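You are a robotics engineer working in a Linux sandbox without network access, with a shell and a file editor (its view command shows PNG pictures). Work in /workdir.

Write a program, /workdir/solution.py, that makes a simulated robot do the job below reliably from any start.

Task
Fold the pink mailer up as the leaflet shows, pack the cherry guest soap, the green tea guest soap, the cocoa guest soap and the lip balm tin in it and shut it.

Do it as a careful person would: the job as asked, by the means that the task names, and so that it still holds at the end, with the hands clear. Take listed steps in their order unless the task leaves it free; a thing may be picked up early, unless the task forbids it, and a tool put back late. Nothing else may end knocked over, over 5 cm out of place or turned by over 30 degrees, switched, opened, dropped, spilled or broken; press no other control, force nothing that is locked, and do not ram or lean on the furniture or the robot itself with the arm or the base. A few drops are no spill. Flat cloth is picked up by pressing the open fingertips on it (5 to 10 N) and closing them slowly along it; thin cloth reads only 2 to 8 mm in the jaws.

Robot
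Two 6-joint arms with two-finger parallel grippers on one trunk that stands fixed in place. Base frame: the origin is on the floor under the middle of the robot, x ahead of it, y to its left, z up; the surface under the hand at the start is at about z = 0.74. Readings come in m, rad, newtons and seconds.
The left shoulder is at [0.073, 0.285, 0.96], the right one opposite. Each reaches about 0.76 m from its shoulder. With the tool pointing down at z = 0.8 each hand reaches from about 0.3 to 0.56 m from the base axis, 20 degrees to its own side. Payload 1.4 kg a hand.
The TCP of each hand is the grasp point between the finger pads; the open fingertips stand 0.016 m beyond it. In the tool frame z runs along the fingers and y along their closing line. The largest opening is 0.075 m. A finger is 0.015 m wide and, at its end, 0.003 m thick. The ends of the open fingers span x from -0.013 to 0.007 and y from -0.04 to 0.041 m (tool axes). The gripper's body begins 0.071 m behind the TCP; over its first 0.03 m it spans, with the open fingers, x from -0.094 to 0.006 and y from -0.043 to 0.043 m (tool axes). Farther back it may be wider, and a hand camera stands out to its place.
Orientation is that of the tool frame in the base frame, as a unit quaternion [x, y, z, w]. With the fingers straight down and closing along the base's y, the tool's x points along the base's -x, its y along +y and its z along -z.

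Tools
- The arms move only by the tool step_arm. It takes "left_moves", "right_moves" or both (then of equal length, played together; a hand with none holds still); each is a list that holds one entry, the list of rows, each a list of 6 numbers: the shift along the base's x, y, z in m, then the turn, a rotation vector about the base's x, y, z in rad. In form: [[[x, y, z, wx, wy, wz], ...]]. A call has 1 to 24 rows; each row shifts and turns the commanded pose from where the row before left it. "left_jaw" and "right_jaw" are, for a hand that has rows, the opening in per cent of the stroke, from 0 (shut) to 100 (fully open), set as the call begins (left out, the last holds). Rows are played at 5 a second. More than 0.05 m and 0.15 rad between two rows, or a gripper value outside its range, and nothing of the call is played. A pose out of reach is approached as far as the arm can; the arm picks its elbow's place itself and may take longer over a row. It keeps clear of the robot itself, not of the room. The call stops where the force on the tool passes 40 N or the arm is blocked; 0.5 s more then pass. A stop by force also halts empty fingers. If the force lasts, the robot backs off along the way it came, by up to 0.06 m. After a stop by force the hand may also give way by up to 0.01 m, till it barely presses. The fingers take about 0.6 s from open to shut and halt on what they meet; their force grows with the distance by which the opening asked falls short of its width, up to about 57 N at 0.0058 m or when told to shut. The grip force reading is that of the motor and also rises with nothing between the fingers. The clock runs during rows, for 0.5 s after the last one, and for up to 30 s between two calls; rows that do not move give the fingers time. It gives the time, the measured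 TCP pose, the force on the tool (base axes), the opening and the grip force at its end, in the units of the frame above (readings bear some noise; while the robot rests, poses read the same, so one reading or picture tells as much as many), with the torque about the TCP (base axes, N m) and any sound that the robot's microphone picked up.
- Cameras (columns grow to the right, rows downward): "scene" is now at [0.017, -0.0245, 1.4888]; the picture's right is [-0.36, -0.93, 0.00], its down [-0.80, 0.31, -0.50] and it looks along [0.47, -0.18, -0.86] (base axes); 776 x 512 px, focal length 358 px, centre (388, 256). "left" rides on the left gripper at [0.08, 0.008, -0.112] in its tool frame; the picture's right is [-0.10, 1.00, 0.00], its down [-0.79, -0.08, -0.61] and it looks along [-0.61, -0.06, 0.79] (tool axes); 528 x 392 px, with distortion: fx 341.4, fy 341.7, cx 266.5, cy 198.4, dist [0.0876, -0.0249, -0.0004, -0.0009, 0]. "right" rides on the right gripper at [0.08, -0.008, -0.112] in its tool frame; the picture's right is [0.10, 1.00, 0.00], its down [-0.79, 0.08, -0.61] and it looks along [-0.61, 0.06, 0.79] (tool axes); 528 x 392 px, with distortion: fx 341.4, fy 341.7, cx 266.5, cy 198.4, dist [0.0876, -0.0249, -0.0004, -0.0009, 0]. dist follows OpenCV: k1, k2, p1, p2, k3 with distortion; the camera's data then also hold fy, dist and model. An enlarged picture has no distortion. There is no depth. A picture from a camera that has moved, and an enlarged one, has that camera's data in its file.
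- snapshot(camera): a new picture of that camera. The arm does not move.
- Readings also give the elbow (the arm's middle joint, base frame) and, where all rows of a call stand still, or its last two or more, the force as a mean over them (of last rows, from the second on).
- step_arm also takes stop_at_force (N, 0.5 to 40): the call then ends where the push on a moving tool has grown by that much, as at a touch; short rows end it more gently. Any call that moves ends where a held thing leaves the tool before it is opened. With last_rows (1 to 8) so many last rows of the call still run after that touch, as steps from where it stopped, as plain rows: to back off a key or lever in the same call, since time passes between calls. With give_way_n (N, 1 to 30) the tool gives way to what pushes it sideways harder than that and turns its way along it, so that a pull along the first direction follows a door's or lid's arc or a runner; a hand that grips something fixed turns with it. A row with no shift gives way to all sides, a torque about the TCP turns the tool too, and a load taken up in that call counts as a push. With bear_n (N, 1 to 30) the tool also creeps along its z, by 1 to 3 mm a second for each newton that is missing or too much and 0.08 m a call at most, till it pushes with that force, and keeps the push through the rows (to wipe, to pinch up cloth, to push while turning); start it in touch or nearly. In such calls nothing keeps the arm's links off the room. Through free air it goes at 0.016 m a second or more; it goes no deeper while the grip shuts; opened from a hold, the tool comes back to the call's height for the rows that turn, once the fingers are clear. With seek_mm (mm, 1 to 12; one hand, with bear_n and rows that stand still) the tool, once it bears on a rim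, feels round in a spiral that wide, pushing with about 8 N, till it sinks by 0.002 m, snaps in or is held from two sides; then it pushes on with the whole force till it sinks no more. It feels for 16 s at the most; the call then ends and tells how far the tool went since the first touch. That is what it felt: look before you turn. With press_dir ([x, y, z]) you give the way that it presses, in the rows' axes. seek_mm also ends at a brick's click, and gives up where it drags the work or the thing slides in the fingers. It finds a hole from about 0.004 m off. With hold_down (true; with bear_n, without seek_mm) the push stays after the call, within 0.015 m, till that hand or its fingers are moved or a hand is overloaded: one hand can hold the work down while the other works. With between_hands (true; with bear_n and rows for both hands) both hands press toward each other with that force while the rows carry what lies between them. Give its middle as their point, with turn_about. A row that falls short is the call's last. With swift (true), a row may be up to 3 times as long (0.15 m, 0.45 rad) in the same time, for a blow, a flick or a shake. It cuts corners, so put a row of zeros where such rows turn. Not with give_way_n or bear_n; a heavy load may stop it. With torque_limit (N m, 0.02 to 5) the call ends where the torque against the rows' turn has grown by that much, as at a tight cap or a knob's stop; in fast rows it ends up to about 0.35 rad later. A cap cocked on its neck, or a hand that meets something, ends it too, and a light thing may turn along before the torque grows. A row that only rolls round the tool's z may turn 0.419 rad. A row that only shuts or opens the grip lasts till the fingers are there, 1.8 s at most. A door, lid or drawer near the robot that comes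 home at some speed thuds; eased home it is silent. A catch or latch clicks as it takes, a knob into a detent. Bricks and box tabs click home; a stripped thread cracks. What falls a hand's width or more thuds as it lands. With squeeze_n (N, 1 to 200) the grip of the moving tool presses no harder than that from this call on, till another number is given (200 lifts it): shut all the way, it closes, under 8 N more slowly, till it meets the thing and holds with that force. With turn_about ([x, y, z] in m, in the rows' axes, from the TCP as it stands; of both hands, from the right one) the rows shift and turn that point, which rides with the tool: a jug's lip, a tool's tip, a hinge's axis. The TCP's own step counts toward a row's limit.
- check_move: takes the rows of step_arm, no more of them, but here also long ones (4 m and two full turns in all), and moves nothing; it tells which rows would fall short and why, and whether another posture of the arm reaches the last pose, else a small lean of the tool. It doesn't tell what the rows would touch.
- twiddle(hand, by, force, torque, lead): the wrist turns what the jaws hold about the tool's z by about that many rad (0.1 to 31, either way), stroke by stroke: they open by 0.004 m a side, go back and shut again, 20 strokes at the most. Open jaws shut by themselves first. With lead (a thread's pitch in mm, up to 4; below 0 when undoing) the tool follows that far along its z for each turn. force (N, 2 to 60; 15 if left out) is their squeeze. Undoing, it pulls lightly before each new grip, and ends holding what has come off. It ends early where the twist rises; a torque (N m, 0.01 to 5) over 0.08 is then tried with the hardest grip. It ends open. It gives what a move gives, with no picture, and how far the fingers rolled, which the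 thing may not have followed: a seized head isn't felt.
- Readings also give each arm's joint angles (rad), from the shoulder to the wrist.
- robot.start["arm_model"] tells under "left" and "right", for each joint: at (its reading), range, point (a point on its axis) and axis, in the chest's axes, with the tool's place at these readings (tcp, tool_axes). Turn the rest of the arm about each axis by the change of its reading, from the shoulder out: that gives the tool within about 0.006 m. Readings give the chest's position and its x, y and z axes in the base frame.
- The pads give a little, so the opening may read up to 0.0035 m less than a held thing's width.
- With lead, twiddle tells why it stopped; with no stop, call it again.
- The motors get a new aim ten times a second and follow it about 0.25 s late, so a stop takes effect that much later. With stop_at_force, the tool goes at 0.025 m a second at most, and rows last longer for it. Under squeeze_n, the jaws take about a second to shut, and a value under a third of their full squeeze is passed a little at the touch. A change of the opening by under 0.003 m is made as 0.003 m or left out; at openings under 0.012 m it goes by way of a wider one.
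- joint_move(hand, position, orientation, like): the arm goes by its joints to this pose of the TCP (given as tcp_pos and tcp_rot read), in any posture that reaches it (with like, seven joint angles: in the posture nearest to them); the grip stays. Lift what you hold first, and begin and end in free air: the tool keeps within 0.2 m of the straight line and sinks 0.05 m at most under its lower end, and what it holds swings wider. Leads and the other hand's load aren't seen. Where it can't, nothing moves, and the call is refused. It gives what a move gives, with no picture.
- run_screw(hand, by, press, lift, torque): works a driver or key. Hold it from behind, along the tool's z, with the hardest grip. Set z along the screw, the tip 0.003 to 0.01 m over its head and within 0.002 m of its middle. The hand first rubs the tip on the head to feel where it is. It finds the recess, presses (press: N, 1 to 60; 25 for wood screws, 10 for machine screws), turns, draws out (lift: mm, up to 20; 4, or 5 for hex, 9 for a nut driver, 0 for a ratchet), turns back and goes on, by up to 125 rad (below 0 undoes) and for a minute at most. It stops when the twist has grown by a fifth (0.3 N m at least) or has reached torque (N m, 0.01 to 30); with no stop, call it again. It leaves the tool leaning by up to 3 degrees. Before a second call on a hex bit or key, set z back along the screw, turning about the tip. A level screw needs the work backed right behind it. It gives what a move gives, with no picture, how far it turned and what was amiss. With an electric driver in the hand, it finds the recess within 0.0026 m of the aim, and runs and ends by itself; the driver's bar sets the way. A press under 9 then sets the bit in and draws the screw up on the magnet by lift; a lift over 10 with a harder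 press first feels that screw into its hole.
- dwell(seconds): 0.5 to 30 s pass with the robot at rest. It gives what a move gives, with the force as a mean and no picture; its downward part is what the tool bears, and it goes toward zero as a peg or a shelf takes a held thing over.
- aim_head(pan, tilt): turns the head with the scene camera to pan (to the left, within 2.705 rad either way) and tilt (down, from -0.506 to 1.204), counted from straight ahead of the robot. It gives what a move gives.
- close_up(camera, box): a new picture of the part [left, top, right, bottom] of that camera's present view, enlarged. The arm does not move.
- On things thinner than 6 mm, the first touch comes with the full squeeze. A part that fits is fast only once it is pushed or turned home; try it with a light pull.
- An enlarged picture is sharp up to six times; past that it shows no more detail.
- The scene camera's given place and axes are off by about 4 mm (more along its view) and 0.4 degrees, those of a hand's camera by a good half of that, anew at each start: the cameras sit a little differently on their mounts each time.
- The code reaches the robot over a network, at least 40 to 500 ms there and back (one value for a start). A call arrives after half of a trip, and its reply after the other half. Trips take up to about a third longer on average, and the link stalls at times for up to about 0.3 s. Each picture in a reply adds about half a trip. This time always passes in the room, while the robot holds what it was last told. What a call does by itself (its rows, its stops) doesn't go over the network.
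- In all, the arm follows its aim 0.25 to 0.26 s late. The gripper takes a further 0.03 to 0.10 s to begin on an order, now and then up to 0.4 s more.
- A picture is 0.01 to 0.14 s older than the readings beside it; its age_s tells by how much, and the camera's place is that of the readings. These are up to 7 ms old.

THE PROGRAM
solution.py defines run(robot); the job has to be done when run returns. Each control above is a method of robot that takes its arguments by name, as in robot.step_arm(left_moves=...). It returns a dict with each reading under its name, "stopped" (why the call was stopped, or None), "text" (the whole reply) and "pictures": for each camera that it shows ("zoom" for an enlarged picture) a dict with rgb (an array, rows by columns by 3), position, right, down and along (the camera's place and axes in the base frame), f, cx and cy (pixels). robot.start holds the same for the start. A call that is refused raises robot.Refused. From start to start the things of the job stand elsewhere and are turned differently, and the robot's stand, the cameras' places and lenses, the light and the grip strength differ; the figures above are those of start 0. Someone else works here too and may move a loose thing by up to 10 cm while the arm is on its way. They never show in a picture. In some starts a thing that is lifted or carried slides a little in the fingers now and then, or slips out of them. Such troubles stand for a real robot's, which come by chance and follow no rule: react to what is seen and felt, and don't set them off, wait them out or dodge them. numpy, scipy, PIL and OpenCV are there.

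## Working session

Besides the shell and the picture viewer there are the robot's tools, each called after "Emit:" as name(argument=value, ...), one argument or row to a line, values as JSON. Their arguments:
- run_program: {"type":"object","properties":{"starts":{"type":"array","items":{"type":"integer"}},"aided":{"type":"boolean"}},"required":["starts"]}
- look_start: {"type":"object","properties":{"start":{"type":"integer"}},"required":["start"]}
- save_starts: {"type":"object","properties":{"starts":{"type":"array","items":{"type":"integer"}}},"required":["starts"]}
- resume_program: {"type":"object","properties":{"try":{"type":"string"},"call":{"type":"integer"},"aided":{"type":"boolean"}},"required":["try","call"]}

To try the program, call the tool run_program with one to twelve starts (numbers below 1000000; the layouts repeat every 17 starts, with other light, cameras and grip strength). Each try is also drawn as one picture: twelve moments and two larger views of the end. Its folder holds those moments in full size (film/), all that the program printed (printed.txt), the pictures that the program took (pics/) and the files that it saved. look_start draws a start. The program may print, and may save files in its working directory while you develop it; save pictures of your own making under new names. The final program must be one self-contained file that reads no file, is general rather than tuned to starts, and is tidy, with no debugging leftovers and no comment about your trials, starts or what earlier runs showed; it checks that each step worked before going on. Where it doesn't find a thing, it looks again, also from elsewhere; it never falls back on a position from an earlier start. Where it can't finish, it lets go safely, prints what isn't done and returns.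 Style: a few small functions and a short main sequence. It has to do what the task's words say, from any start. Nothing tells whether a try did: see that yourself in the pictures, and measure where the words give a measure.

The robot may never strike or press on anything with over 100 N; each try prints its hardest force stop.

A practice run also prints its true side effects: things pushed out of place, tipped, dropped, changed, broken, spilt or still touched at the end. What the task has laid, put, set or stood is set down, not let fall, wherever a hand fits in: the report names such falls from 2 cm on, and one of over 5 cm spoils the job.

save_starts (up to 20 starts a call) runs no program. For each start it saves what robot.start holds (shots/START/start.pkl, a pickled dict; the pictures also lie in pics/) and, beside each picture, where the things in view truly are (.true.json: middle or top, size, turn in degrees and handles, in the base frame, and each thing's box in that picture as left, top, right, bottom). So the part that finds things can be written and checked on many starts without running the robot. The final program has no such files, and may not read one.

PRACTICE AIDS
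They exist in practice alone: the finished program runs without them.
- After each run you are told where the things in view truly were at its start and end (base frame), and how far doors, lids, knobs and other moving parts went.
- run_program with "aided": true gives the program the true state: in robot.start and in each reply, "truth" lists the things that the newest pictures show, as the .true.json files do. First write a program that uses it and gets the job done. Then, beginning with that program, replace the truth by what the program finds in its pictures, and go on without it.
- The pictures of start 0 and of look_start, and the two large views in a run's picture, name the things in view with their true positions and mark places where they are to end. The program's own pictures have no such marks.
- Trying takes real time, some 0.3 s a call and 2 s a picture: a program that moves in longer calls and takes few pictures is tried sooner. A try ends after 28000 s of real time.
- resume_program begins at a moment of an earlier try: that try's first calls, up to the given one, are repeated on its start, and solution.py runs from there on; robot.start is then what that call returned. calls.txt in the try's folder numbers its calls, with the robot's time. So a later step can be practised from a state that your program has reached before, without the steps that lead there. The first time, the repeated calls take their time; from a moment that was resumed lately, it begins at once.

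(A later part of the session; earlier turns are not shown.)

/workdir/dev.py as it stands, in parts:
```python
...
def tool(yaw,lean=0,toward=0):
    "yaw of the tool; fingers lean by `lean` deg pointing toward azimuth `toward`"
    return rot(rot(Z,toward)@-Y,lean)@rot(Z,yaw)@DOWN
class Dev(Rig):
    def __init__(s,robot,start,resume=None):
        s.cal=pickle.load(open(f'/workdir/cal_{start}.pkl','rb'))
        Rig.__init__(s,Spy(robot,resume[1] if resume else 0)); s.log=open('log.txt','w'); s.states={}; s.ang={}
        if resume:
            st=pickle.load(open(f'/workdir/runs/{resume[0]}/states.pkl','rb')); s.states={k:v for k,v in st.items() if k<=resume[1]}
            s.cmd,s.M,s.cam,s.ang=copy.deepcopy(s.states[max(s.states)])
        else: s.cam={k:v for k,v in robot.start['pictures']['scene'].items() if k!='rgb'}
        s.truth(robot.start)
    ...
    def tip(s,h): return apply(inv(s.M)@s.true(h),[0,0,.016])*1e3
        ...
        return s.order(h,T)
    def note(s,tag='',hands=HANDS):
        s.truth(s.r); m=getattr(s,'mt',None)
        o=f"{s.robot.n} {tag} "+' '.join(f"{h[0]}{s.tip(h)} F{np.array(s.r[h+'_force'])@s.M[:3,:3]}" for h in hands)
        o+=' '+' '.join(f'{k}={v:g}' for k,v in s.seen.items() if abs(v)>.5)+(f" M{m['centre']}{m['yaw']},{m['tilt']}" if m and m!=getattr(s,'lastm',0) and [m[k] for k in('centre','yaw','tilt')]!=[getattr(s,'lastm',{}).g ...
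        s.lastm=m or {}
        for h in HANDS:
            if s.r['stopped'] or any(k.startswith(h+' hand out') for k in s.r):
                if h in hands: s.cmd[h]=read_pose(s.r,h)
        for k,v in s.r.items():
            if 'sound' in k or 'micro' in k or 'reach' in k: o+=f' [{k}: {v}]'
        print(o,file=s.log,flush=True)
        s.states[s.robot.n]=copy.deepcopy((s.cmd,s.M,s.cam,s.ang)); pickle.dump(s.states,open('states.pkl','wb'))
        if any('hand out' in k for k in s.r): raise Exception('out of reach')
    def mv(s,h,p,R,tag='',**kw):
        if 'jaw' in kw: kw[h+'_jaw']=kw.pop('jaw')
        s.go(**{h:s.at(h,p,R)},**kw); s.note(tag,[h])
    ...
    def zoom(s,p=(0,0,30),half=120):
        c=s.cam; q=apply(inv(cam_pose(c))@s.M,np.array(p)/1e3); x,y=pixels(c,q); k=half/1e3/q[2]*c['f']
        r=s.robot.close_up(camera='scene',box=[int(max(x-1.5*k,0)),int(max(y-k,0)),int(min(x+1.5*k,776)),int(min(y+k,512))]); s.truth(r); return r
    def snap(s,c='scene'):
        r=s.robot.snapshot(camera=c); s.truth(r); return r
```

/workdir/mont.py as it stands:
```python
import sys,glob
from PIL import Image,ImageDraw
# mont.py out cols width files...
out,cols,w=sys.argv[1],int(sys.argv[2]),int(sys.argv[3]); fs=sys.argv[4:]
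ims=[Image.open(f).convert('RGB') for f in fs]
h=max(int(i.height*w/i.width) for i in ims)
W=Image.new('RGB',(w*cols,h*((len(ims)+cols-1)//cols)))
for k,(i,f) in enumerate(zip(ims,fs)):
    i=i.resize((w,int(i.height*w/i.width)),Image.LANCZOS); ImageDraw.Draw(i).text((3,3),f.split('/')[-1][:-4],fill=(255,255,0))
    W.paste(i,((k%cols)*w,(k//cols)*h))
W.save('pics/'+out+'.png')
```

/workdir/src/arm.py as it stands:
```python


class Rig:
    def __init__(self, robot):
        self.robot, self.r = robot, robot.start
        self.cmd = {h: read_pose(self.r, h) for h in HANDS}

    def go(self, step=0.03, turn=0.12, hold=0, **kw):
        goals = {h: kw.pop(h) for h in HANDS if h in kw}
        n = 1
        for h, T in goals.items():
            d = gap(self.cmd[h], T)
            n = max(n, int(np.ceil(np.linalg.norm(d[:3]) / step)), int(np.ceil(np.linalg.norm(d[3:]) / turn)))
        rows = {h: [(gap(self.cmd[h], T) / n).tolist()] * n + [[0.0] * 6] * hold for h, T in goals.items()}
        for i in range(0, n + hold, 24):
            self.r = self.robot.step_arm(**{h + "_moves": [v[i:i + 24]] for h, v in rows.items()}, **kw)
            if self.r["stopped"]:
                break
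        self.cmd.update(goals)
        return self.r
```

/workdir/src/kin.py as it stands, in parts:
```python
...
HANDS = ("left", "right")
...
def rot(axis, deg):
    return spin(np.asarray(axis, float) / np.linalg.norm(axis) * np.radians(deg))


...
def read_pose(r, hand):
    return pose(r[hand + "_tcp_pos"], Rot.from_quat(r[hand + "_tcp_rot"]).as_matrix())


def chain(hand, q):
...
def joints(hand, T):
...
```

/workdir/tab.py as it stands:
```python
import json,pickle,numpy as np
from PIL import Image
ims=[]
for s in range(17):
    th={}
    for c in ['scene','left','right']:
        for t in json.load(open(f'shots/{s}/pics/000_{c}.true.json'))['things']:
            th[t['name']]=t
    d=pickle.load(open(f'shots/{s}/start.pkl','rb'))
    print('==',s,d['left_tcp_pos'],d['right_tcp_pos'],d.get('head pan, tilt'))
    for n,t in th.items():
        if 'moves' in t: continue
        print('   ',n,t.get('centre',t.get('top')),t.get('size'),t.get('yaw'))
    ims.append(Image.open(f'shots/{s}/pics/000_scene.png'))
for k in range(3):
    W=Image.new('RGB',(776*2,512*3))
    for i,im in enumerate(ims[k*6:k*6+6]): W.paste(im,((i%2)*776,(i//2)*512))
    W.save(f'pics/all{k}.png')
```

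View /workdir/start0/pics/000_scene.png

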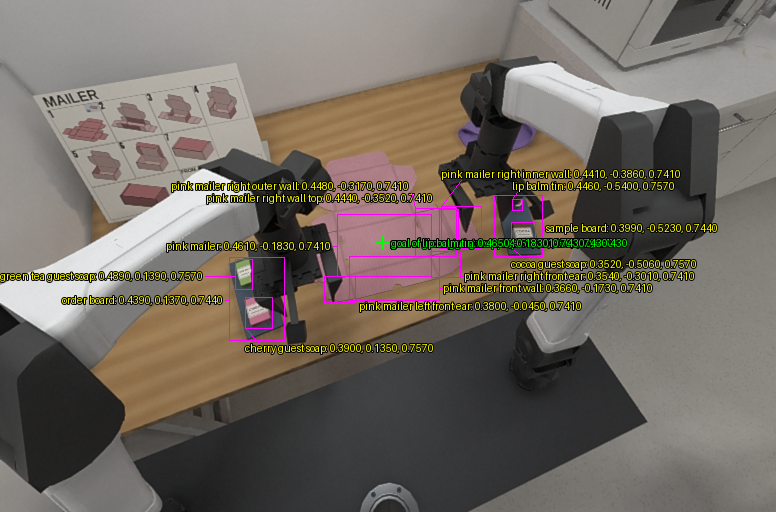

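```bash
cd /workdir; ls pics runs; cat runs/012_start14/log.txt; python3 tab.py; cat shots/0/pics/000_scene.true.json | head -c 5000
```

```text
pics:
all0.png
all1.png
all2.png
m.png
rect.png

runs:
002_start1
003_start1
004_start14
005_start1
005_start14
006_start14
007_start14
008_start14
009_start14
010_start14
011_start14
012_start14
2  l[20.3 60.4 64.3] F[-3.9  0.9  1. ]  M[0.412, -0.109, 0.741]-109.0,0
3  r[-140.5  -39.3   63.3] F[1.7 2.9 1.3] 
4 down l[28.9 57.4 21.9] F[ 0.2 -0.8  1.8] 
5 down l[27.9 58.1 13.6] F[-3.7  1.7  2.5] 
6 down l[27.4 58.2 10.1] F[-0.2  1.   1. ] 
7 down l[26.7 58.6  5.4] F[-1.2  0.1  1.7] 
8 down l[28.5 57.8  5.1] F[-2.1  0.9  1.9] 
9 down l[28.7 57.5  4.9] F[-1.5 -0.5  2.5] 
10 down r[-141.   -37.    16.7] F[ 0.2 -1.6  2.2] 
11 down r[-140.7  -37.6    9.9] F[0.1 0.4 3.5] 
12 down r[-141.   -37.3    5.8] F[0.2 0.6 2.1] 
13 down r[-140.3  -37.3    3.6] F[ 0.5 -0.   0.8] 
14 down r[-140.2  -36.5    2.5] F[-0.5  0.   2. ] 
16 in r[-133.7  -39.9    2.1] F[-1.6 -1.4  1.7] 
17 in r[-130.9  -41.3    2. ] F[-1.7 -1.9  1. ] 
18 in r[-127.7  -41.7    1.8] F[-3.4 -4.5  2.7] 
19 in r[-127.7  -41.3    1.5] F[-2.  -2.2 -0.2]  M[0.413, -0.11, 0.741]-109.0,0
21 arc3 r[-127.2  -42.1    1.7] F[-0.5  2.1 -2.4]  M[0.414, -0.111, 0.742]-109.0,0
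22 arc6 r[-127.3  -41.5    2.1] F[-0.7  2.5 -3.8]  M[0.414, -0.111, 0.741]-108.0,0
23 arc10 r[-124.5  -39.7    8.1] F[-0.9  0.3 -1.7]  M[0.415, -0.111, 0.741]-108.0,0
25 arc15 r[-123.5  -42.7   10.7] F[ 0.1  1.3 -4.1] 
26 arc20 r[-121.8  -43.4   15.5] F[-1.1  0.3 -3.7] 
27 arc30 r[-117.1  -43.2   24.1] F[-0.2 -0.9 -2.5] 
28 arc40 r[-111.9  -43.2   32.8] F[-2.2 -1.6 -1.7] 
== 0 [0.274, 0.0178, 0.9546] [0.3137, -0.3323, 0.9537] [-0.372, 1.042]
    pink mailer [0.461, -0.183, 0.741] [0.206, 0.128, 0.003] -96.0
    cherry guest soap [0.39, 0.135, 0.757] [0.042, 0.062, 0.018] -88.0
    pink mailer inside [0.465, -0.183, 0.743] [0.162, 0.101] -96.0
    green tea guest soap [0.489, 0.139, 0.757] [0.042, 0.062, 0.018] -88.0
    cocoa guest soap [0.352, -0.506, 0.757] [0.042, 0.062, 0.018] -110.0
    lip balm tin [0.446, -0.54, 0.757] [0.038, 0.038, 0.018] -110.0
    order board [0.439, 0.137, 0.744] [0.08, 0.2, 0.008] -88.0
    sample board [0.399, -0.523, 0.744] [0.08, 0.2, 0.008] -110.0
== 1 [0.3796, 0.2426, 0.9532] [0.3208, -0.0877, 0.9537] None
    pink mailer [0.461, 0.047, 0.741] [0.206, 0.128, 0.003] -68.0
    cherry guest soap [0.43, 0.373, 0.757] [0.042, 0.062, 0.018] -103.0
    pink mailer inside [0.465, 0.048, 0.743] [0.162, 0.101] -68.0
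    green tea guest soap [0.527, 0.349, 0.757] [0.042, 0.062, 0.018] -103.0
    cocoa guest soap [0.421, -0.3, 0.757] [0.042, 0.062, 0.018] -90.0
    lip balm tin [0.521, -0.3, 0.757] [0.038, 0.038, 0.018] -90.0
    order board [0.479, 0.361, 0.744] [0.08, 0.2, 0.008] -103.0
== 2 [0.3147, 0.1099, 0.9549] [0.2866, -0.1698, 0.9891] [-0.017, 1.157]
    pink mailer [0.305, -0.045, 0.741] [0.206, 0.128, 0.003] -108.0
    cherry guest soap [0.33, 0.339, 0.757] [0.042, 0.062, 0.018] -121.0
    pink mailer inside [0.308, -0.046, 0.743] [0.162, 0.101] -108.0
    green tea guest soap [0.415, 0.287, 0.757] [0.042, 0.062, 0.018] -121.0
    cocoa guest soap [0.363, -0.349, 0.757] [0.042, 0.062, 0.018] 130.0
    lip balm tin [0.287, -0.413, 0.757] [0.038, 0.038, 0.018] 130.0
== 3 [0.2728, 0.0237, 0.9544] [0.3557, -0.3492, 0.9541] None
    pink mailer [0.432, -0.198, 0.741] [0.206, 0.128, 0.003] -74.0
    cherry guest soap [0.451, 0.137, 0.757] [0.042, 0.062, 0.018] -116.0
    pink mailer inside [0.436, -0.197, 0.743] [0.162, 0.101] -74.0
    green tea guest soap [0.541, 0.094, 0.757] [0.042, 0.062, 0.018] -116.0
    cocoa guest soap [0.371, -0.5, 0.757] [0.042, 0.062, 0.018] -90.0
    lip balm tin [0.471, -0.5, 0.757] [0.038, 0.038, 0.018] -90.0
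    sample board [0.421, -0.5, 0.744] [0.08, 0.2, 0.008] -90.0
== 4 [0.2629, 0.0692, 1.0115] [0.2804, -0.18, 1.0132] None
    pink mailer [0.362, -0.065, 0.741] [0.206, 0.128, 0.003] -116.0
    cherry guest soap [0.425, 0.294, 0.757] [0.042, 0.062, 0.018] 129.0
    pink mailer inside [0.366, -0.066, 0.743] [0.162, 0.101] -116.0
    green tea guest soap [0.348, 0.23, 0.757] [0.042, 0.062, 0.018] 129.0
    cocoa guest soap [0.361, -0.372, 0.757] [0.042, 0.062, 0.018] 97.0
    lip balm tin [0.262, -0.385, 0.757] [0.038, 0.038, 0.018] 97.0
== 5 [0.2741, 0.0073, 0.9543] [0.2319, -0.6051, 0.9541] None
    pink mailer [0.294, -0.122, 0.741] [0.206, 0.128, 0.003] -90.0
    cherry guest soap [0.338, 0.173, 0.757] [0.042, 0.062, 0.018] 7.0
    pink mailer inside [0.298, -0.122, 0.743] [0.162, 0.101] -90.0
    green tea guest soap [0.326, 0.273, 0.757] [0.042, 0.062, 0.018] 7.0
    cocoa guest soap [0.441, -0.498, 0.757] [0.042, 0.062, 0.018] 71.0
    lip balm tin [0.346, -0.466, 0.757] [0.038, 0.038, 0.018] 71.0
    sample board [0.394, -0.482, 0.744] [0.08, 0.2, 0.008] 71.0
    order board [0.332, 0.223, 0.744] [0.08, 0.2, 0.008] 7.0
== 6 [0.2734, 0.0225, 0.9535] [0.188, -0.5282, 0.9786] None
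    pink mailer [0.466, -0.187, 0.741] [0.206, 0.128, 0.003] -92.0
    cherry guest soap [0.435, 0.124, 0.757] [0.042, 0.062, 0.018] -90.0
    pink mailer inside [0.47, -0.187, 0.743] [0.162, 0.101] -92.0
    green tea guest soap [0.535, 0.124, 0.757] [0.042, 0.062, 0.018] -90.0
    cocoa guest soap [0.421, -0.5, 0.757] [0.042, 0.062, 0.018] -90.0
    lip balm tin [0.521, -0.5, 0.757] [0.038, 0.038, 0.018] -90.0
    order board [0.485, 0.124, 0.744] [0.08, 0.2, 0.008] -90.0
    sample board [0.471, -0.5, 0.744] [0.08, 0.2, 0.008] -90.0
== 7 [0.3232, 0.0808, 0.9548] [0.3417, -0.1958, 0.9538] [-0.012, 1.136]
    pink mailer [0.3, -0.036, 0.741] [0.206, 0.128, 0.003] -110.0
    cherry guest soap [0.339, 0.345, 0.757] [0.042, 0.062, 0.018] -121.0
    pink mailer inside [0.304, -0.038, 0.743] [0.162, 0.101] -110.0
    green tea guest soap [0.425, 0.295, 0.757] [0.042, 0.062, 0.018] -121.0
    cocoa guest soap [0.401, -0.391, 0.757] [0.042, 0.062, 0.018] 77.0
    lip balm tin [0.303, -0.369, 0.757] [0.038, 0.038, 0.018] 77.0
== 8 [0.268, 0.0509, 0.9547] [0.2978, -0.2578, 0.9533] None
    pink mailer [0.317, -0.068, 0.741] [0.206, 0.128, 0.003] -85.0
    cherry guest soap [0.292, 0.235, 0.757] [0.042, 0.062, 0.018] -107.0
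    pink mailer inside [0.321, -0.067, 0.743] [0.162, 0.101] -85.0
    green tea guest soap [0.388, 0.206, 0.757] [0.042, 0.062, 0.018] -107.0
    cocoa guest soap [0.401, -0.453, 0.757] [0.042, 0.062, 0.018] 67.0
    lip balm tin [0.309, -0.414, 0.757] [0.038, 0.038, 0.018] 67.0
== 9 [0.27, 0.0493, 0.9533] [0.3669, -0.226, 0.9535] None
    pink mailer [0.384, -0.077, 0.741] [0.206, 0.128, 0.003] -68.0
    cherry guest soap [0.445, 0.204, 0.757] [0.042, 0.062, 0.018] -92.0
    pink mailer inside [0.388, -0.076, 0.743] [0.162, 0.101] -68.0
    green tea guest soap [0.545, 0.201, 0.757] [0.042, 0.062, 0.018] -92.0
    cocoa guest soap [0.438, -0.454, 0.757] [0.042, 0.062, 0.018] -63.0
    lip balm tin [0.528, -0.41, 0.757] [0.038, 0.038, 0.018] -63.0
== 10 [0.2715, 0.0431, 0.9811] [0.3369, -0.204, 0.953] [-0.227, 1.0]
    pink mailer [0.471, -0.1, 0.741] [0.206, 0.128, 0.003] -114.0
    cherry guest soap [0.455, 0.191, 0.757] [0.042, 0.062, 0.018] -63.0
    pink mailer inside [0.475, -0.101, 0.743] [0.162, 0.101] -114.0
    green tea guest soap [0.544, 0.237, 0.757] [0.042, 0.062, 0.018] -63.0
    cocoa guest soap [0.421, -0.45, 0.757] [0.042, 0.062, 0.018] -90.0
    lip balm tin [0.521, -0.45, 0.757] [0.038, 0.038, 0.018] -90.0
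== 11 [0.2653, 0.0682, 0.9859] [0.3348, -0.2074, 0.9532] None
    pink mailer [0.396, -0.042, 0.741] [0.206, 0.128, 0.003] -115.0
    cherry guest soap [0.328, 0.274, 0.757] [0.042, 0.062, 0.018] -89.0
    pink mailer inside [0.4, -0.044, 0.743] [0.162, 0.101] -115.0
    green tea guest soap [0.428, 0.276, 0.757] [0.042, 0.062, 0.018] -89.0
    cocoa guest soap [0.321, -0.35, 0.757] [0.042, 0.062, 0.018] -90.0
    lip balm tin [0.421, -0.35, 0.757] [0.038, 0.038, 0.018] -90.0
    sample board [0.371, -0.35, 0.744] [0.08, 0.2, 0.008] -90.0
== 12 [0.3048, 0.1338, 1.0043] [0.31, -0.1252, 0.9936] None
    pink mailer [0.326, 0.039, 0.741] [0.206, 0.128, 0.003] -133.0
    cherry guest soap [0.286, 0.295, 0.757] [0.042, 0.062, 0.018] -73.0
    pink mailer inside [0.329, 0.037, 0.743] [0.162, 0.101] -133.0
    green tea guest soap [0.381, 0.325, 0.757] [0.042, 0.062, 0.018] -73.0
    cocoa guest soap [0.426, -0.349, 0.757] [0.042, 0.062, 0.018] 67.0
    lip balm tin [0.334, -0.31, 0.757] [0.038, 0.038, 0.018] 67.0
== 13 [0.2714, -0.0182, 0.9545] [0.3332, -0.4314, 0.9528] None
    pink mailer [0.373, -0.16, 0.741] [0.206, 0.128, 0.003] -86.0
    cherry guest soap [0.438, 0.176, 0.757] [0.042, 0.062, 0.018] 101.0
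    pink mailer inside [0.377, -0.16, 0.743] [0.162, 0.101] -86.0
    green tea guest soap [0.34, 0.156, 0.757] [0.042, 0.062, 0.018] 101.0
    cocoa guest soap [0.433, -0.527, 0.757] [0.042, 0.062, 0.018] 73.0
    lip balm tin [0.338, -0.497, 0.757] [0.038, 0.038, 0.018] 73.0
    sample board [0.386, -0.512, 0.744] [0.08, 0.2, 0.008] 73.0
== 14 [0.2645, 0.0638, 1.0126] [0.3681, -0.2442, 0.9529] None
    pink mailer [0.412, -0.109, 0.741] [0.206, 0.128, 0.003] -109.0
    cherry guest soap [0.509, 0.232, 0.757] [0.042, 0.062, 0.018] 64.0
    pink mailer inside [0.416, -0.11, 0.743] [0.162, 0.101] -109.0
    green tea guest soap [0.419, 0.276, 0.757] [0.042, 0.062, 0.018] 64.0
    cocoa guest soap [0.371, -0.4, 0.757] [0.042, 0.062, 0.018] -90.0
    lip balm tin [0.471, -0.4, 0.757] [0.038, 0.038, 0.018] -90.0
    sample board [0.421, -0.4, 0.744] [0.08, 0.2, 0.008] -90.0
== 15 [0.2697, 0.0509, 0.9533] [0.3602, -0.2864, 0.953] None
    pink mailer [0.446, -0.094, 0.741] [0.206, 0.128, 0.003] -62.0
    cherry guest soap [0.39, 0.283, 0.757] [0.042, 0.062, 0.018] -99.0
    pink mailer inside [0.45, -0.092, 0.743] [0.162, 0.101] -62.0
    green tea guest soap [0.488, 0.267, 0.757] [0.042, 0.062, 0.018] -99.0
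    cocoa guest soap [0.371, -0.4, 0.757] [0.042, 0.062, 0.018] -90.0
    lip balm tin [0.471, -0.4, 0.757] [0.038, 0.038, 0.018] -90.0
    sample board [0.421, -0.4, 0.744] [0.08, 0.2, 0.008] -90.0
== 16 [0.2691, 0.0407, 0.9543] [0.2115, -0.5142, 0.9788] None
    pink mailer [0.442, -0.138, 0.741] [0.206, 0.128, 0.003] -94.0
    cherry guest soap [0.439, 0.205, 0.757] [0.042, 0.062, 0.018] -110.0
    green tea guest soap [0.533, 0.172, 0.757] [0.042, 0.062, 0.018] -110.0
    cocoa guest soap [0.421, -0.45, 0.757] [0.042, 0.062, 0.018] -90.0
    lip balm tin [0.521, -0.45, 0.757] [0.038, 0.038, 0.018] -90.0
    order board [0.486, 0.189, 0.744] [0.08, 0.2, 0.008] -110.0
    sample board [0.471, -0.45, 0.744] [0.08, 0.2, 0.008] -90.0
{"time_s": 0.0, "things": [{"name": "pink mailer", "centre": [0.461, -0.183, 0.741], "size": [0.206, 0.128, 0.003], "yaw": -96.0, "tilt": 0, "foot_top_z": [0.74, 0.743], "box": [337, 214, 431, 276]}, {"name": "cherry guest soap", "centre": [0.39, 0.135, 0.757], "size": [0.042, 0.062, 0.018], "yaw": -88.0, "tilt": 0, "foot_top_z": [0.748, 0.766], "box": [245, 297, 272, 328]}, {"name": "pink mailer inside", "top": [0.465, -0.183, 0.743], "size": [0.162, 0.101], "yaw": -96.0}, {"name": "green tea guest soap", "centre": [0.489, 0.139, 0.757], "size": [0.042, 0.062, 0.018], "yaw": -88.0, "tilt": 0, "foot_top_z": [0.748, 0.766], "box": [235, 259, 252, 289]}, {"name": "cocoa guest soap", "centre": [0.352, -0.506, 0.757], "size": [0.042, 0.062, 0.018], "yaw": -110.0, "tilt": 0, "foot_top_z": [0.748, 0.766], "box": [511, 222, 535, 247]}, {"name": "lip balm tin", "centre": [0.446, -0.54, 0.757], "size": [0.038, 0.038, 0.018], "yaw": -110.0, "tilt": 0, "foot_top_z": [0.748, 0.766], "box": [512, 199, 522, 210]}, {"name": "pink mailer right front ear", "centre":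 [0.354, -0.301, 0.741], "handles": [[0.356, -0.325, 0.741]], "moves": "turns", "axis": [-1.0, 0.1, 0.0], "pivot": [0.355, -0.273, 0.741], "now": -0.0, "shut_open": [90.0, 0.0], "box": [431, 251, 460, 277]}, {"name": "pink mailer left front ear", "centre": [0.38, -0.045, 0.741], "handles": [[0.386, -0.023, 0.741]], "moves": "turns", "axis": [1.0, -0.1, 0.0], "pivot": [0.375, -0.074, 0.741], "now": -0.0, "shut_open": [90.0, 0.0], "box": [324, 276, 355, 302]}, {"name": "pink mailer right wall top", "centre": [0.444, -0.352, 0.741], "moves": "turns", "axis": [-1.0, 0.1, 0.0], "pivot": [0.445, -0.348, 0.741], "now": 0.0, "shut_open": [90.0, 0.0], "box": [439, 209, 458, 248]}, {"name": "pink mailer right outer wall", "centre": [0.448, -0.317, 0.741], "moves": "turns", "axis": [-1.0, 0.1, 0.0], "pivot": [0.451, -0.285, 0.741], "now": 0.0, "shut_open": [90.0, 0.0], "box": [415, 208, 456, 256]}, {"name": "pink mailer right inner wall", "centre": [0.441, -0.386, 0.741], "handles": [[0.438, -0.409, 0.741]], "moves": "turns", "axis": [-1.0, 0.1, 0.0], "pivot": [0.444, -0.355, 0.741], "now": 0.0, "shut_open": [90.0, 0.0], "box": [441, 206, 481, 248]}, {"name": "pink mailer front wall", "centre": [0.366, -0.173, 0.741], "moves": "turns", "axis": [0.1, 1.0, 0.0], "pivot": [0.397, -0.176, 0.741], "now": 0.0, "shut_open": [90.0, 0.0], "box": [349, 256, 439, 300]}, {"name": "order board", "centre": [0.439, 0.137, 0.744], "size": [0.08, 0.2, 0.008], "yaw": -88.0, "tilt": 0, "foot_top_z": [0.74, 0.748], "box": [229, 257, 284, 340]}, {"name": "pink mailer left wall top", "centre": [0.478, -0.014, 0.741], "moves": "turns", "axis": [1.0, -0.1, 0.0], "pivot": [0.477, -0.017, 0.741], "now": 0.0, "shut_open": [90.0, 0.0]}, {"name": "pink mailer left inner wall", "centre": [0.481, 0.021, 0.741],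 "handles": [[0.483, 0.044, 0.741]], "moves": "turns", "axis": [1.0, -0.1, 0.0], "pivot": [0.478, -0.01, 0.741], "now": 0.0, "shut_open": [90.0, 0.0]}, {"name": "sample board", "centre": [0.399, -0.523, 0.744], "size": [0.08, 0.2, 0.008], "yaw": -110.0, "tilt": 0, "foot_top_z": [0.74, 0.748], "box": [494, 195, 542, 256]}]}
```

```bash
cd /workdir; cat > solution.py <<'E'
exec(open('/workdir/dev.py').read())
def run(robot):
    g=Dev(robot,14,('007_start14',1))
    H=tool(-30,30,-50)
    g.mv("left",(25,60,60),H,jaw=0)
    R=tool(90,35,30)
    g.mv('right',(-140,-40,60),R,jaw=0)
    for z in (12,2): g.mv('left',(25,60,z),H,'down',step=.01)
    g.mv('left',(25,60,2),H,'hold',hold=8,bear_n=15,press_dir=[0,0,-1],hold_down=True)
    print(g.r['text'])
    for z in (12,2,-4,-8): g.mv('right',(-140,-40,z),R,'down',step=.01)
    for u in (-130,-124,-118,-114): g.mv('right',(u,-40,-6),R,'in',step=.003)
    g.note('both')
    g.zoom((-100,-20,10),50)
    for a in (0,3,6,10,15,20,30,40,50):
        g.mv('right',(-64-50*np.cos(np.radians(a)),-40,50*np.sin(np.radians(a))),R,f'arc{a}',step=.003)
        g.zoom((-100,-20,10),50) if a in(10,40) else g.snap()
        g.note('',[])
E
```

```text
(no output)
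```

Emit:
resume_program(
  try="runs/007_start14",
  call=1,
  aided=true,
)

```text
start 14: the program ran to its end; ended at 34 s after 32 calls; force stops 1, the hardest at 56 N; side effects: mailer is still touched; picture: runs/013_start14/film.png
truly, at the start (base frame, m): pink mailer middle [0.412, -0.109, 0.741], turned -109.0 degrees; cherry guest soap middle [0.509, 0.232, 0.757], turned 64.0 degrees; pink mailer inside top [0.416, -0.11, 0.743], turned -109.0 degrees; green tea guest soap middle [0.419, 0.276, 0.757], turned 64.0 degrees; cocoa guest soap middle [0.371, -0.4, 0.757], turned -90.0 degrees; lip balm tin middle [0.471, -0.4, 0.757], turned -90.0 degrees; pink mailer right outer wall middle [0.367, -0.236, 0.741], turned to 0.0 degrees (shut 90.0, open 0.0); pink mailer right wall top middle [0.356, -0.269, 0.741], turned to 0.0 degrees (shut 90.0, open 0.0); pink mailer right inner wall middle [0.344, -0.302, 0.741], turned to 0.0 degrees (shut 90.0, open 0.0); pink mailer right back ear middle [0.458, -0.261, 0.741], turned to 0.0 degrees (shut 90.0, open 0.0); pink mailer right front ear middle [0.28, -0.199, 0.741], turned to -0.0 degrees (shut 90.0, open 0.0); sample board middle [0.421, -0.4, 0.744], turned -90.0 degrees; pink mailer back wall middle [0.502, -0.14, 0.741], turned to -0.0 degrees (shut 90.0, open 0.0); pink mailer front wall middle [0.322, -0.077, 0.741], turned to 0.0 degrees (shut 90.0, open 0.0); pink mailer right lid wing middle [0.554, -0.281, 0.741], turned to 0.0 degrees (shut 90.0, open 0.0); pink mailer left front ear middle [0.365, 0.044, 0.741], turned to -0.0 degrees (shut 90.0, open 0.0)
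truly, at the end (base frame, m): pink mailer middle [0.431, -0.122, 0.742], turned -110.0 degrees; cherry guest soap middle [0.509, 0.232, 0.757], turned 64.0 degrees; pink mailer inside top [0.435, -0.124, 0.743], turned -110.0 degrees; green tea guest soap middle [0.419, 0.276, 0.757], turned 64.0 degrees; cocoa guest soap middle [0.372, -0.402, 0.757], turned -90.0 degrees; lip balm tin middle [0.472, -0.402, 0.757], turned -90.0 degrees; pink mailer front wall middle [0.341, -0.09, 0.742], turned to -0.0 degrees (shut 90.0, open 0.0); pink mailer left outer wall middle [0.476, 0.005, 0.742], turned to -0.0 degrees (shut 90.0, open 0.0); pink mailer right front ear middle [0.299, -0.212, 0.742], turned to 0.0 degrees (shut 90.0, open 0.0); pink mailer back wall middle [0.521, -0.155, 0.741], turned to 0.0 degrees (shut 90.0, open 0.0); pink mailer left back ear middle [0.563, -0.033, 0.742], turned to 0.0 degrees (shut 90.0, open 0.0); pink mailer left wall top middle [0.488, 0.038, 0.742], turned to 0.0 degrees (shut 90.0, open 0.0); pink mailer left front ear middle [0.386, 0.031, 0.742], turned to 0.0 degrees (shut 90.0, open 0.0); pink mailer left inner wall middle [0.5, 0.07, 0.742], turned to -0.0 degrees (shut 90.0, open 0.0); pink mailer right outer wall middle [0.385, -0.249, 0.742], turned to -0.0 degrees (shut 90.0, open 0.0); pink mailer right wall top middle [0.373, -0.282, 0.742], turned to 0.0 degrees (shut 90.0, open 0.0)
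truly, parts that move: pink mailer right outer wall turns from 90 (shut) to 0 (open) degrees: 0 at the start, 0 to 0 on the way, -0 at the end; pink mailer right wall top turns from 90 (shut) to 0 (open) degrees: 0 at the start, 0 to 0 on the way, 0 at the end; pink mailer right inner wall turns from 90 (shut) to 0 (open) degrees: 0 at the start, 0 to 0 on the way, 0 at the end; pink mailer right back ear turns from 90 (shut) to 0 (open) degrees: 0 at the start, 0 to 0 on the way, 0 at the end; pink mailer right front ear turns from 90 (shut) to 0 (open) degrees: -0 at the start, -0 to -0 on the way, 0 at the end; pink mailer back wall turns from 90 (shut) to 0 (open) degrees: -0 at the start, -0 to -0 on the way, 0 at the end; pink mailer front wall turns from 90 (shut) to 0 (open) degrees: 0 at the start, 0 to 0 on the way, -0 at the end; pink mailer right lid wing turns from 90 (shut) to 0 (open) degrees: 0 at the start, 0 to 0 on the way, 0 at the end
clock: 12.0
left_tcp_pos: [0.46, -0.0699, 0.7616]
left_tcp_rot: [0.412, 0.863, -0.196, 0.217]
left_force: [-5.4, 5.6, 12.2]
left_mean force: [-3.23, 2.95, 8.9]
left_still pressing with: 15
left_moment: [0.13, 0.14, 0.03]
left_width: 0.0
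left_finger_force: 45.5
left_joint angles: [0.674, 0.981, 0.0, 1.326, 0.302, 1.295, -0.14]
left_elbow: [0.2471, 0.1502, 1.1069]
right_tcp_pos: [0.2577, -0.1046, 0.8103]
right_tcp_rot: [-0.579, 0.772, -0.106, 0.24]
right_force: [0.8, -0.4, 2.5]
right_mean force: [0.54, -0.39, 2.39]
right_moment: [-0.03, 0.06, 0.06]
right_width: 0.0
right_finger_force: 46.0
right_joint angles: [1.049, 0.138, 0.0, 2.515, 0.11, 1.95, -0.311]
right_elbow: [0.0882, -0.251, 1.2208]
left joints allow a turn about the tool's z of: [1.92, -2.269]
chest position: [-0.0004, 0.0003, 0.96]
chest axes: [[1.0, 0.0, 0.0002], [0.0, 1.0, -0.0001], [-0.0002, 0.0001, 1.0]]
```

```bash
cd /workdir; d=$(ls -d runs/* | sort | tail -1); cat $d/log.txt; python3 mont.py m 2 600 $(ls $d/pics/*zoom*.png)
```

```text
2  l[20.7 60.8 64.2] F[-8.9  2.6  0.3]  M[0.412, -0.109, 0.741]-109.0,0
3  r[-142.   -39.    62.6] F[0.8 0.9 3.3] 
4 down l[28.5 58.3 21.2] F[ 0.2 -0.9  1.8] 
5 down l[28.9 58.3 11.8] F[-1.5  0.7  2.4] 
6 hold l[28.1 57.4  3.2] F[-7.   3.4 12.2]  M[0.418, -0.116, 0.741]-110.0,0
7 down r[-143.1  -37.6   14.6] F[-0.7  0.9  2.3]  M[0.419, -0.117, 0.741]-110.0,0
8 down r[-141.7  -36.8    4.8] F[-0.3 -1.7  3.9]  M[0.42, -0.118, 0.741]-110.0,0
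9 down r[-142.1  -37.     1.4] F[-3.6 -2.5  9.1]  M[0.421, -0.119, 0.741]-110.0,0
10 down r[-143.2  -36.5    1.2] F[-6.6 -2.8 15.5]  M[0.422, -0.12, 0.741]-110.0,0
11 in r[-142.4  -36.5    1.4] F[-14.1  -0.9  15.5] 
12 in r[-142.1  -36.4    1.1] F[-17.6  -4.1  19.7] 
13 in r[-141.5  -36.1    0.7] F[-20.5  -6.5  23.9] 
14 in r[-141.3  -36.1    0.6] F[-22.4  -6.7  26.9] 
14 both l[30.2 55.8  1.9] F[-8.7  4.5 16. ] r[-141.3  -36.1    0.6] F[-22.4  -6.7  26.9] 
16 arc0 r[-134.1  -36.     2.2] F[ 0.8 -2.5  0.7]  M[0.426, -0.122, 0.741]-109.0,0 STOP stopped in row 3 (right hand): the force on the tool passed its limit at 56 N (the readings are from after the
17    STOP stopped in row 3 (right hand): the force on the tool passed its limit at 56 N (the readings are from after the
18 arc3 r[-123.6  -37.1    4.7] F[-2.2  0.9  3.7]  M[0.43, -0.122, 0.742]-110.0,0
19   
20 arc6 r[-123.1  -37.     4.7] F[-3.6 -3.2  2.7] 
21   
22 arc10 r[-123.3  -37.1    5.2] F[-2.4 -0.5 -1.2]  M[0.431, -0.122, 0.742]-110.0,0
23   
24 arc15 r[-120.7  -40.7    8.4] F[-1.  -0.8 -2.6] 
25   
26 arc20 r[-119.1  -42.1   11.8] F[-0.9  1.9 -4.9] 
27   
28 arc30 r[-115.6  -41.8   20.2] F[-0.9 -0.5 -3. ] 
29   
30 arc40 r[-108.1  -40.9   27.4] F[-0.4  0.1 -3.4] 
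31   
32 arc50 r[-101.9  -42.3   33.9] F[-1.1 -0.3 -2.5] 
33   
```

```bash
cd /workdir; python3 - <<'E'
s=open('dev.py').read()
s=s.replace("        if any('hand out' in k for k in s.r): raise","        s.reads.append((s.robot.n,tag,copy.deepcopy(s.cmd),{k:v for k,v in s.r.items() if k not in('pictures','text','truth')})); pickle.dump(s.reads,open('reads.pkl','wb'))\n        if any('hand out' in k for k in s.r): raise")
s=s.replace("s.states={}; s.ang={}","s.states={}; s.ang={}; s.reads=[]")
s=s.replace("""f"{h[0]}{s.tip(h)} F{np.array(s.r[h+'_force'])@s.M[:3,:3]}" for""","""f"{h[0]}{s.tip(h)} F{np.array(s.r[h+'_force'])@s.M[:3,:3]}"+(f" w{s.r[h+'_width']*1e3:.1f}/{s.r[h+'_finger_force']:.0f}" if s.r[h+'_width']>1e-3 else '') for""")
s=s.replace("    def note(s,tag='',hands=HANDS):\n","    def note(s,tag='',hands=HANDS):\n        if not hands:\n            print('    ',' '.join(f'{k}={v:g}' for k,v in s.seen.items() if abs(v)>.5),s.mt['centre'],s.mt['yaw'],s.mt['tilt'],file=s.log,flush=True); return\n")
open('dev.py','w').write(s)
E
cat > solution.py <<'E'
exec(open('/workdir/dev.py').read())
def run(robot):
    g=Dev(robot,14,('007_start14',1))
    M0=g.M.copy()
    def at(a,w,z=0,uA=-60,v=-40):
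        Rt=rot(Y,a); return np.array([uA,v,3+z])+Rt@[-w/2,0,0], Rt@tool(90)
    g.mv('right',*at(-2.5,75,40),jaw=100)
    for z in (10,2,-3,-8,-13): g.mv('right',*at(-2.5,75,z),'down',step=.01)
    g.zoom((-100,-40,10),60)
    g.mv('right',*at(-2.5,70,-13),'close',jaw=70,squeeze_n=8,hold=5)
    g.zoom((-100,-40,10),60); g.note('',[])
    for a in (3,8,15,22,30,40):
        g.mv('right',*at(a,64,-13),f'arc{a}',turn=.04)
        g.zoom((-100,-40,10),60) if a in(15,40) else g.snap()
        g.note('',[])
    g.mv('right',*at(40,64,-10),'open',jaw=100,hold=3)
    g.mv('right',*at(40,64,60),'up')
    g.zoom((-100,-40,10),60); g.note('',[])
E
```

```text
(no output)
```

Emit:
resume_program(
  try="runs/007_start14",
  call=1,
  aided=true,
)

```text
start 14: the program crashed; ended at 24 s after 23 calls; force stops 0; side effects: none; picture: runs/014_start14/film.png
truly, at the start (base frame, m): pink mailer middle [0.412, -0.109, 0.741], turned -109.0 degrees; cherry guest soap middle [0.509, 0.232, 0.757], turned 64.0 degrees; pink mailer inside top [0.416, -0.11, 0.743], turned -109.0 degrees; green tea guest soap middle [0.419, 0.276, 0.757], turned 64.0 degrees; cocoa guest soap middle [0.371, -0.4, 0.757], turned -90.0 degrees; lip balm tin middle [0.471, -0.4, 0.757], turned -90.0 degrees; pink mailer right outer wall middle [0.367, -0.236, 0.741], turned to 0.0 degrees (shut 90.0, open 0.0); pink mailer right wall top middle [0.356, -0.269, 0.741], turned to 0.0 degrees (shut 90.0, open 0.0); pink mailer right inner wall middle [0.344, -0.302, 0.741], turned to 0.0 degrees (shut 90.0, open 0.0); pink mailer right back ear middle [0.458, -0.261, 0.741], turned to 0.0 degrees (shut 90.0, open 0.0); pink mailer right front ear middle [0.28, -0.199, 0.741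], turned to -0.0 degrees (shut 90.0, open 0.0); sample board middle [0.421, -0.4, 0.744], turned -90.0 degrees; pink mailer back wall middle [0.502, -0.14, 0.741], turned to -0.0 degrees (shut 90.0, open 0.0); pink mailer front wall middle [0.322, -0.077, 0.741], turned to 0.0 degrees (shut 90.0, open 0.0); pink mailer right lid wing middle [0.554, -0.281, 0.741], turned to 0.0 degrees (shut 90.0, open 0.0); pink mailer left front ear middle [0.365, 0.044, 0.741], turned to -0.0 degrees (shut 90.0, open 0.0)
truly, at the end (base frame, m): pink mailer middle [0.415, -0.111, 0.742], turned -109.0 degrees; cherry guest soap middle [0.509, 0.232, 0.757], turned 64.0 degrees; pink mailer inside top [0.419, -0.112, 0.743], turned -109.0 degrees; green tea guest soap middle [0.419, 0.276, 0.757], turned 64.0 degrees; cocoa guest soap middle [0.371, -0.4, 0.757], turned -90.0 degrees; lip balm tin middle [0.471, -0.4, 0.757], turned -90.0 degrees; pink mailer front wall middle [0.325, -0.079, 0.742], turned to 0.0 degrees (shut 90.0, open 0.0); pink mailer right front ear middle [0.284, -0.201, 0.742], turned to 0.0 degrees (shut 90.0, open 0.0); pink mailer right outer wall middle [0.371, -0.238, 0.742], turned to 0.0 degrees (shut 90.0, open 0.0); pink mailer right wall top middle [0.359, -0.271, 0.742], turned to -0.0 degrees (shut 90.0, open 0.0); pink mailer left front ear middle [0.368, 0.042, 0.742], turned to 0.1 degrees (shut 90.0, open 0.0); pink mailer back wall middle [0.505, -0.142, 0.742], turned to -0.0 degrees (shut 90.0, open 0.0); pink mailer right inner wall middle [0.348, -0.303, 0.742], turned to -0.0 degrees (shut 90.0, open 0.0); pink mailer left outer wall middle [0.459, 0.017, 0.742], turned to 0.1 degrees (shut 90.0, open 0.0); pink mailer right back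 ear middle [0.462, -0.263, 0.742], turned to 0.0 degrees (shut 90.0, open 0.0); pink mailer left wall top middle [0.471, 0.05, 0.742], turned to 0.0 degrees (shut 90.0, open 0.0)
truly, parts that move: pink mailer right outer wall turns from 90 (shut) to 0 (open) degrees: 0 at the start, 0 to 0 on the way, 0 at the end; pink mailer right wall top turns from 90 (shut) to 0 (open) degrees: 0 at the start, 0 to 0 on the way, -0 at the end; pink mailer right inner wall turns from 90 (shut) to 0 (open) degrees: 0 at the start, 0 to 0 on the way, -0 at the end; pink mailer right back ear turns from 90 (shut) to 0 (open) degrees: 0 at the start, 0 to 0 on the way, 0 at the end; pink mailer right front ear turns from 90 (shut) to 0 (open) degrees: -0 at the start, -0 to -0 on the way, 0 at the end; pink mailer back wall turns from 90 (shut) to 0 (open) degrees: -0 at the start, -0 to -0 on the way, -0 at the end; pink mailer front wall turns from 90 (shut) to 0 (open) degrees: 0 at the start, 0 to 0 on the way, 0 at the end; pink mailer right lid wing turns from 90 (shut) to 0 (open) degrees: 0 at the start, 0 to 0 on the way, 0 at the end
Traceback (most recent call last):
  File "solution.py", line 17, in run
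    g.mv('right',*at(40,64,60),'up')
    ~~~~^^^^^^^^^^^^^^^^^^^^^^^^^^^^
  File "<string>", line 58, in mv
  File "<string>", line 55, in note
Exception: out of reach
```

```bash
cd /workdir; d=$(ls -d runs/* | sort | tail -1); cat $d/log.txt; python3 mont.py m 3 500 $(ls $d/pics/*zoom*.png)
```

```text
2  r[-99.7 -43.1  43.8] F[-2.5 -5.2  0.5] w75.0/0  M[0.412, -0.109, 0.741]-109.0,0
3 down r[-97.5 -36.4  15.8] F[ 1.  -0.8  2.5] w75.0/0 
4 down r[-97.6 -37.5   7.9] F[0.5 0.7 1.1] w75.0/0 
5 down r[-97.4 -37.    3.1] F[-0.1  0.3  1. ] w75.0/0 
6 down r[-97.3 -36.8  -0.5] F[1.2 1.8 4.4] w74.8/0 
7 down r[-97.3 -36.9  -0.8] F[-0.  -1.8  7.9] w74.8/0 
9 close r[-98.5 -36.9  -0.5] F[-3.7 -2.5  7.6] w52.9/1  M[0.414, -0.11, 0.742]-109.0,0
      [0.414, -0.11, 0.742] -109.0 0
11 arc3 r[-98.3 -36.8   2.4] F[-5.6 -2.5  7.5] w52.5/0 
      [0.414, -0.11, 0.742] -109.0 0
13 arc8 r[-98.  -36.8   4.8] F[-5.2 -2.3  6. ] w52.5/0 
      [0.414, -0.11, 0.742] -109.0 0
15 arc15 r[-97.7 -36.8   8.4] F[-4.2 -2.4  6.3] w52.6/0 
      [0.414, -0.11, 0.742] -109.0 0
17 arc22 r[-96.8 -37.2  12.3] F[-4.6 -2.7  3.6] w52.6/0 
      [0.414, -0.11, 0.742] -109.0 0
19 arc30 r[-95.  -37.3  16.5] F[-6.9 -3.7  5.5] w52.5/0 
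      [0.414, -0.11, 0.742] -109.0 0
21 arc40 r[-91.6 -37.1  20.8] F[-5.7 -2.7  4.2] w52.6/0 
      [0.414, -0.11, 0.742] -109.0 0
23 open r[-98.3 -37.7  29.1] F[-5.  -2.   3.9] w74.4/0  M[0.415, -0.11, 0.742]-109.0,0
24 up r[-91.6 -40.6  65.3] F[ 0.9  1.9 -2.3] w74.5/0  M[0.415, -0.111, 0.742]-109.0,0 [right hand out of reach, approached as far as the arm can: row 3 (row 3: joint 4 at its end (1 is at the shoulder); short by 0.011 m and 0.0 rad)]
```

View /workdir/pics/m.png

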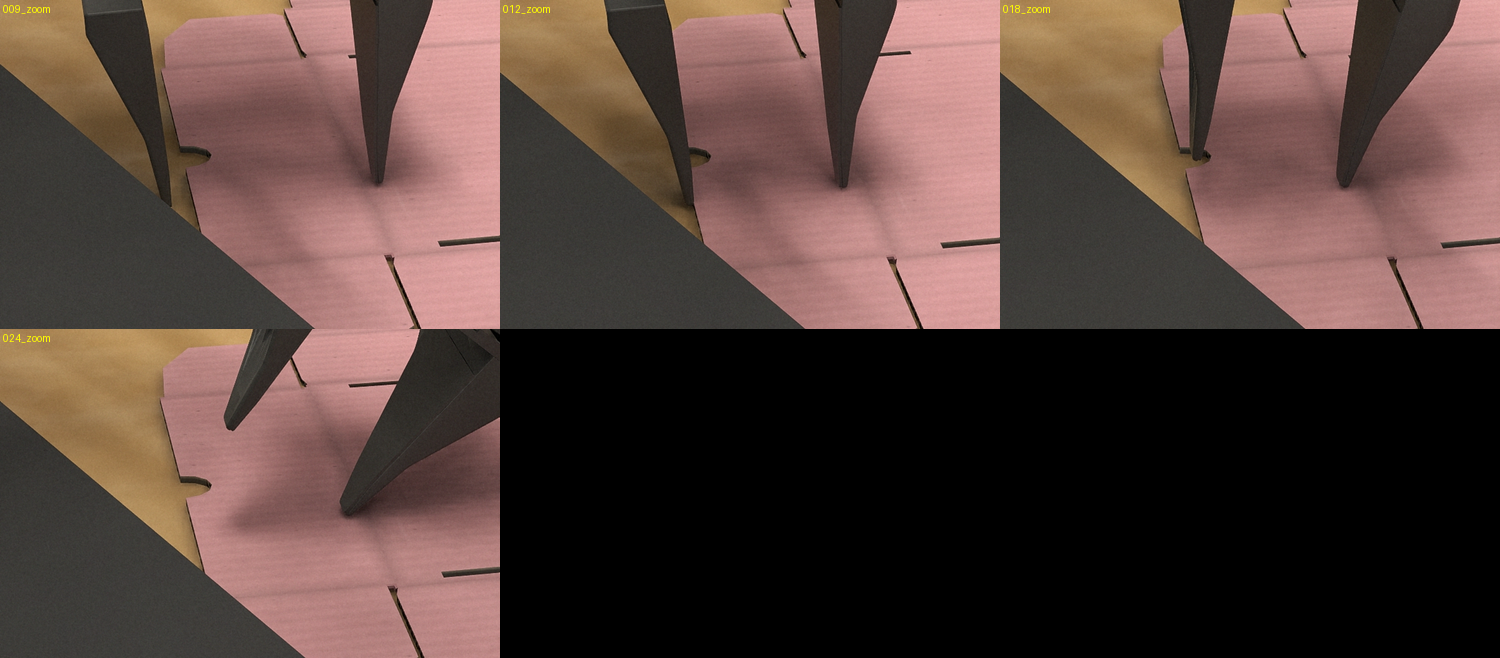

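```bash
cd /workdir; cat > stiff.py <<'E'
import sys,pickle
exec(open('src/kin.py').read())
np.set_printoptions(precision=2,suppress=True,linewidth=200)
A=[];B=[]
for d in sys.argv[2:]:
  for n,tag,cmd,r in pickle.load(open(d+'/reads.pkl','rb')):
    h=sys.argv[1]
    q=joints(h,read_pose(r,h)); qc=joints(h,cmd[h])
    T,P,ax=chain(h,q)
    J=np.r_[np.cross(ax,T[:3,3]-P).T,ax.T]
    tau=J.T@np.r_[r[h+'_force'],r[h+'_moment']]
    print(n,tag,np.degrees(q-qc),tau)
    A.append(q-qc);B.append(tau)
A=np.array(A);B=np.array(B)
for j in range(6):
    k=np.polyfit(A[:,j],B[:,j],1); print(j,k,np.std(B[:,j]-np.polyval(k,A[:,j])))
E
python3 stiff.py right runs/014_start14
cat > solution.py <<'E'
exec(open('/workdir/dev.py').read())
def run(robot):
    g=Dev(robot,14,('007_start14',1))
    def at(a,w,z=0,uA=-55,v=-40):
        Rt=rot(Y,a); return np.array([uA,v,3+z])+Rt@[-w/2,0,0], Rt@tool(90)
    g.mv('right',*at(-2.5,75,40,-57),jaw=100)
    for z in (10,2,-3,-8,-16,-24): g.mv('right',*at(-2.5,75,z,-57),'down',step=.01)
    g.zoom((-100,-40,10),60)
    g.mv('right',*at(-2.5,75,-24,-57),'close',jaw=84,hold=3)
    g.mv('right',*at(-2.5,64,-24,-62),'close',jaw=0,squeeze_n=5,hold=5)
    g.zoom((-100,-40,10),60); g.note('',[])
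    for a in (3,8,15,22,30):
        g.mv('right',*at(a,64,-24,-62),f'arc{a}',turn=.04)
        g.zoom((-100,-40,10),60) if a in(8,15,30) else g.snap()
        g.note('',[])
    g.mv('right',*at(30,64,-10,-62),'open',jaw=100,hold=3)
    g.mv('right',*at(25,64,60,-62),'up')
    g.zoom((-100,-40,10),60); g.note('',[])
E
```

```text
2  [-0.22 -0.67  0.38  0.68 -0.51 -0.06] [-0.27  0.82  2.23  1.45  0.07  0.13]
3 down [ 0.06 -0.63 -0.42  0.52 -0.45  0.14] [-0.34 -0.61 -0.21  0.23  0.21 -0.1 ]
4 down [-0.03 -0.65 -0.4   0.76 -0.47  0.05] [ 0.02 -0.44 -0.46 -0.11 -0.02 -0.05]
5 down [-0.02 -0.7  -0.41  0.69 -0.46  0.06] [ 0.05 -0.29 -0.18  0.03 -0.05  0.03]
6 down [-0.02 -0.82 -0.63  1.15 -0.47  0.15] [ 0.04 -1.63 -1.42 -0.25 -0.12 -0.08]
7 down [-0.04 -1.6  -0.72  2.02 -0.47  0.13] [-0.32 -1.77 -0.22  0.9   0.05  0.03]
9 close [ 0.21 -1.59 -0.74  2.28 -0.36  0.28] [ 0.61 -1.56  0.48  1.11 -0.    0.07]
11 arc3 [ 0.76 -1.8  -0.07  1.8  -0.73  0.83] [ 0.98 -1.33  0.95  1.46 -0.32  0.32]
13 arc8 [ 0.72 -1.53 -0.23  1.84 -0.77  0.89] [ 0.93 -0.96  1.06  1.38 -0.37  0.27]
15 arc15 [ 0.68 -1.72  0.35  1.18 -0.92  0.98] [ 0.66 -1.12  0.88  1.41 -0.27  0.26]
17 arc22 [ 0.61 -1.51  0.27  1.38 -1.08  0.73] [ 0.67 -0.2   1.4   1.39 -0.22  0.26]
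19 arc30 [ 0.46 -1.23  0.17  1.56 -1.38  0.62] [ 1.13 -0.42  1.92  2.05 -0.38  0.29]
21 arc40 [ 0.53 -1.14  0.4   1.35 -1.28  0.45] [ 0.96 -0.22  1.5   1.68 -0.29  0.3 ]
23 open [ 0.45 -0.97  0.15  3.03 -2.62  0.65] [ 0.92 -0.31  1.23  1.48 -0.37  0.24]
24 up [0. 0. 0. 0. 0. 0.] [ 0.1   0.42 -0.37 -0.71 -0.1  -0.07]
0 [79.53  0.03] 0.24157798651845339
1 [53.11  0.38] 0.5546157558779979
2 [110.3    0.83] 0.6363980894724115
3 [37.85  0.01] 0.6390240163271628
4 [11.06  0.01] 0.1366304707362797
5 [20.83 -0.02] 0.08362081149222327
```

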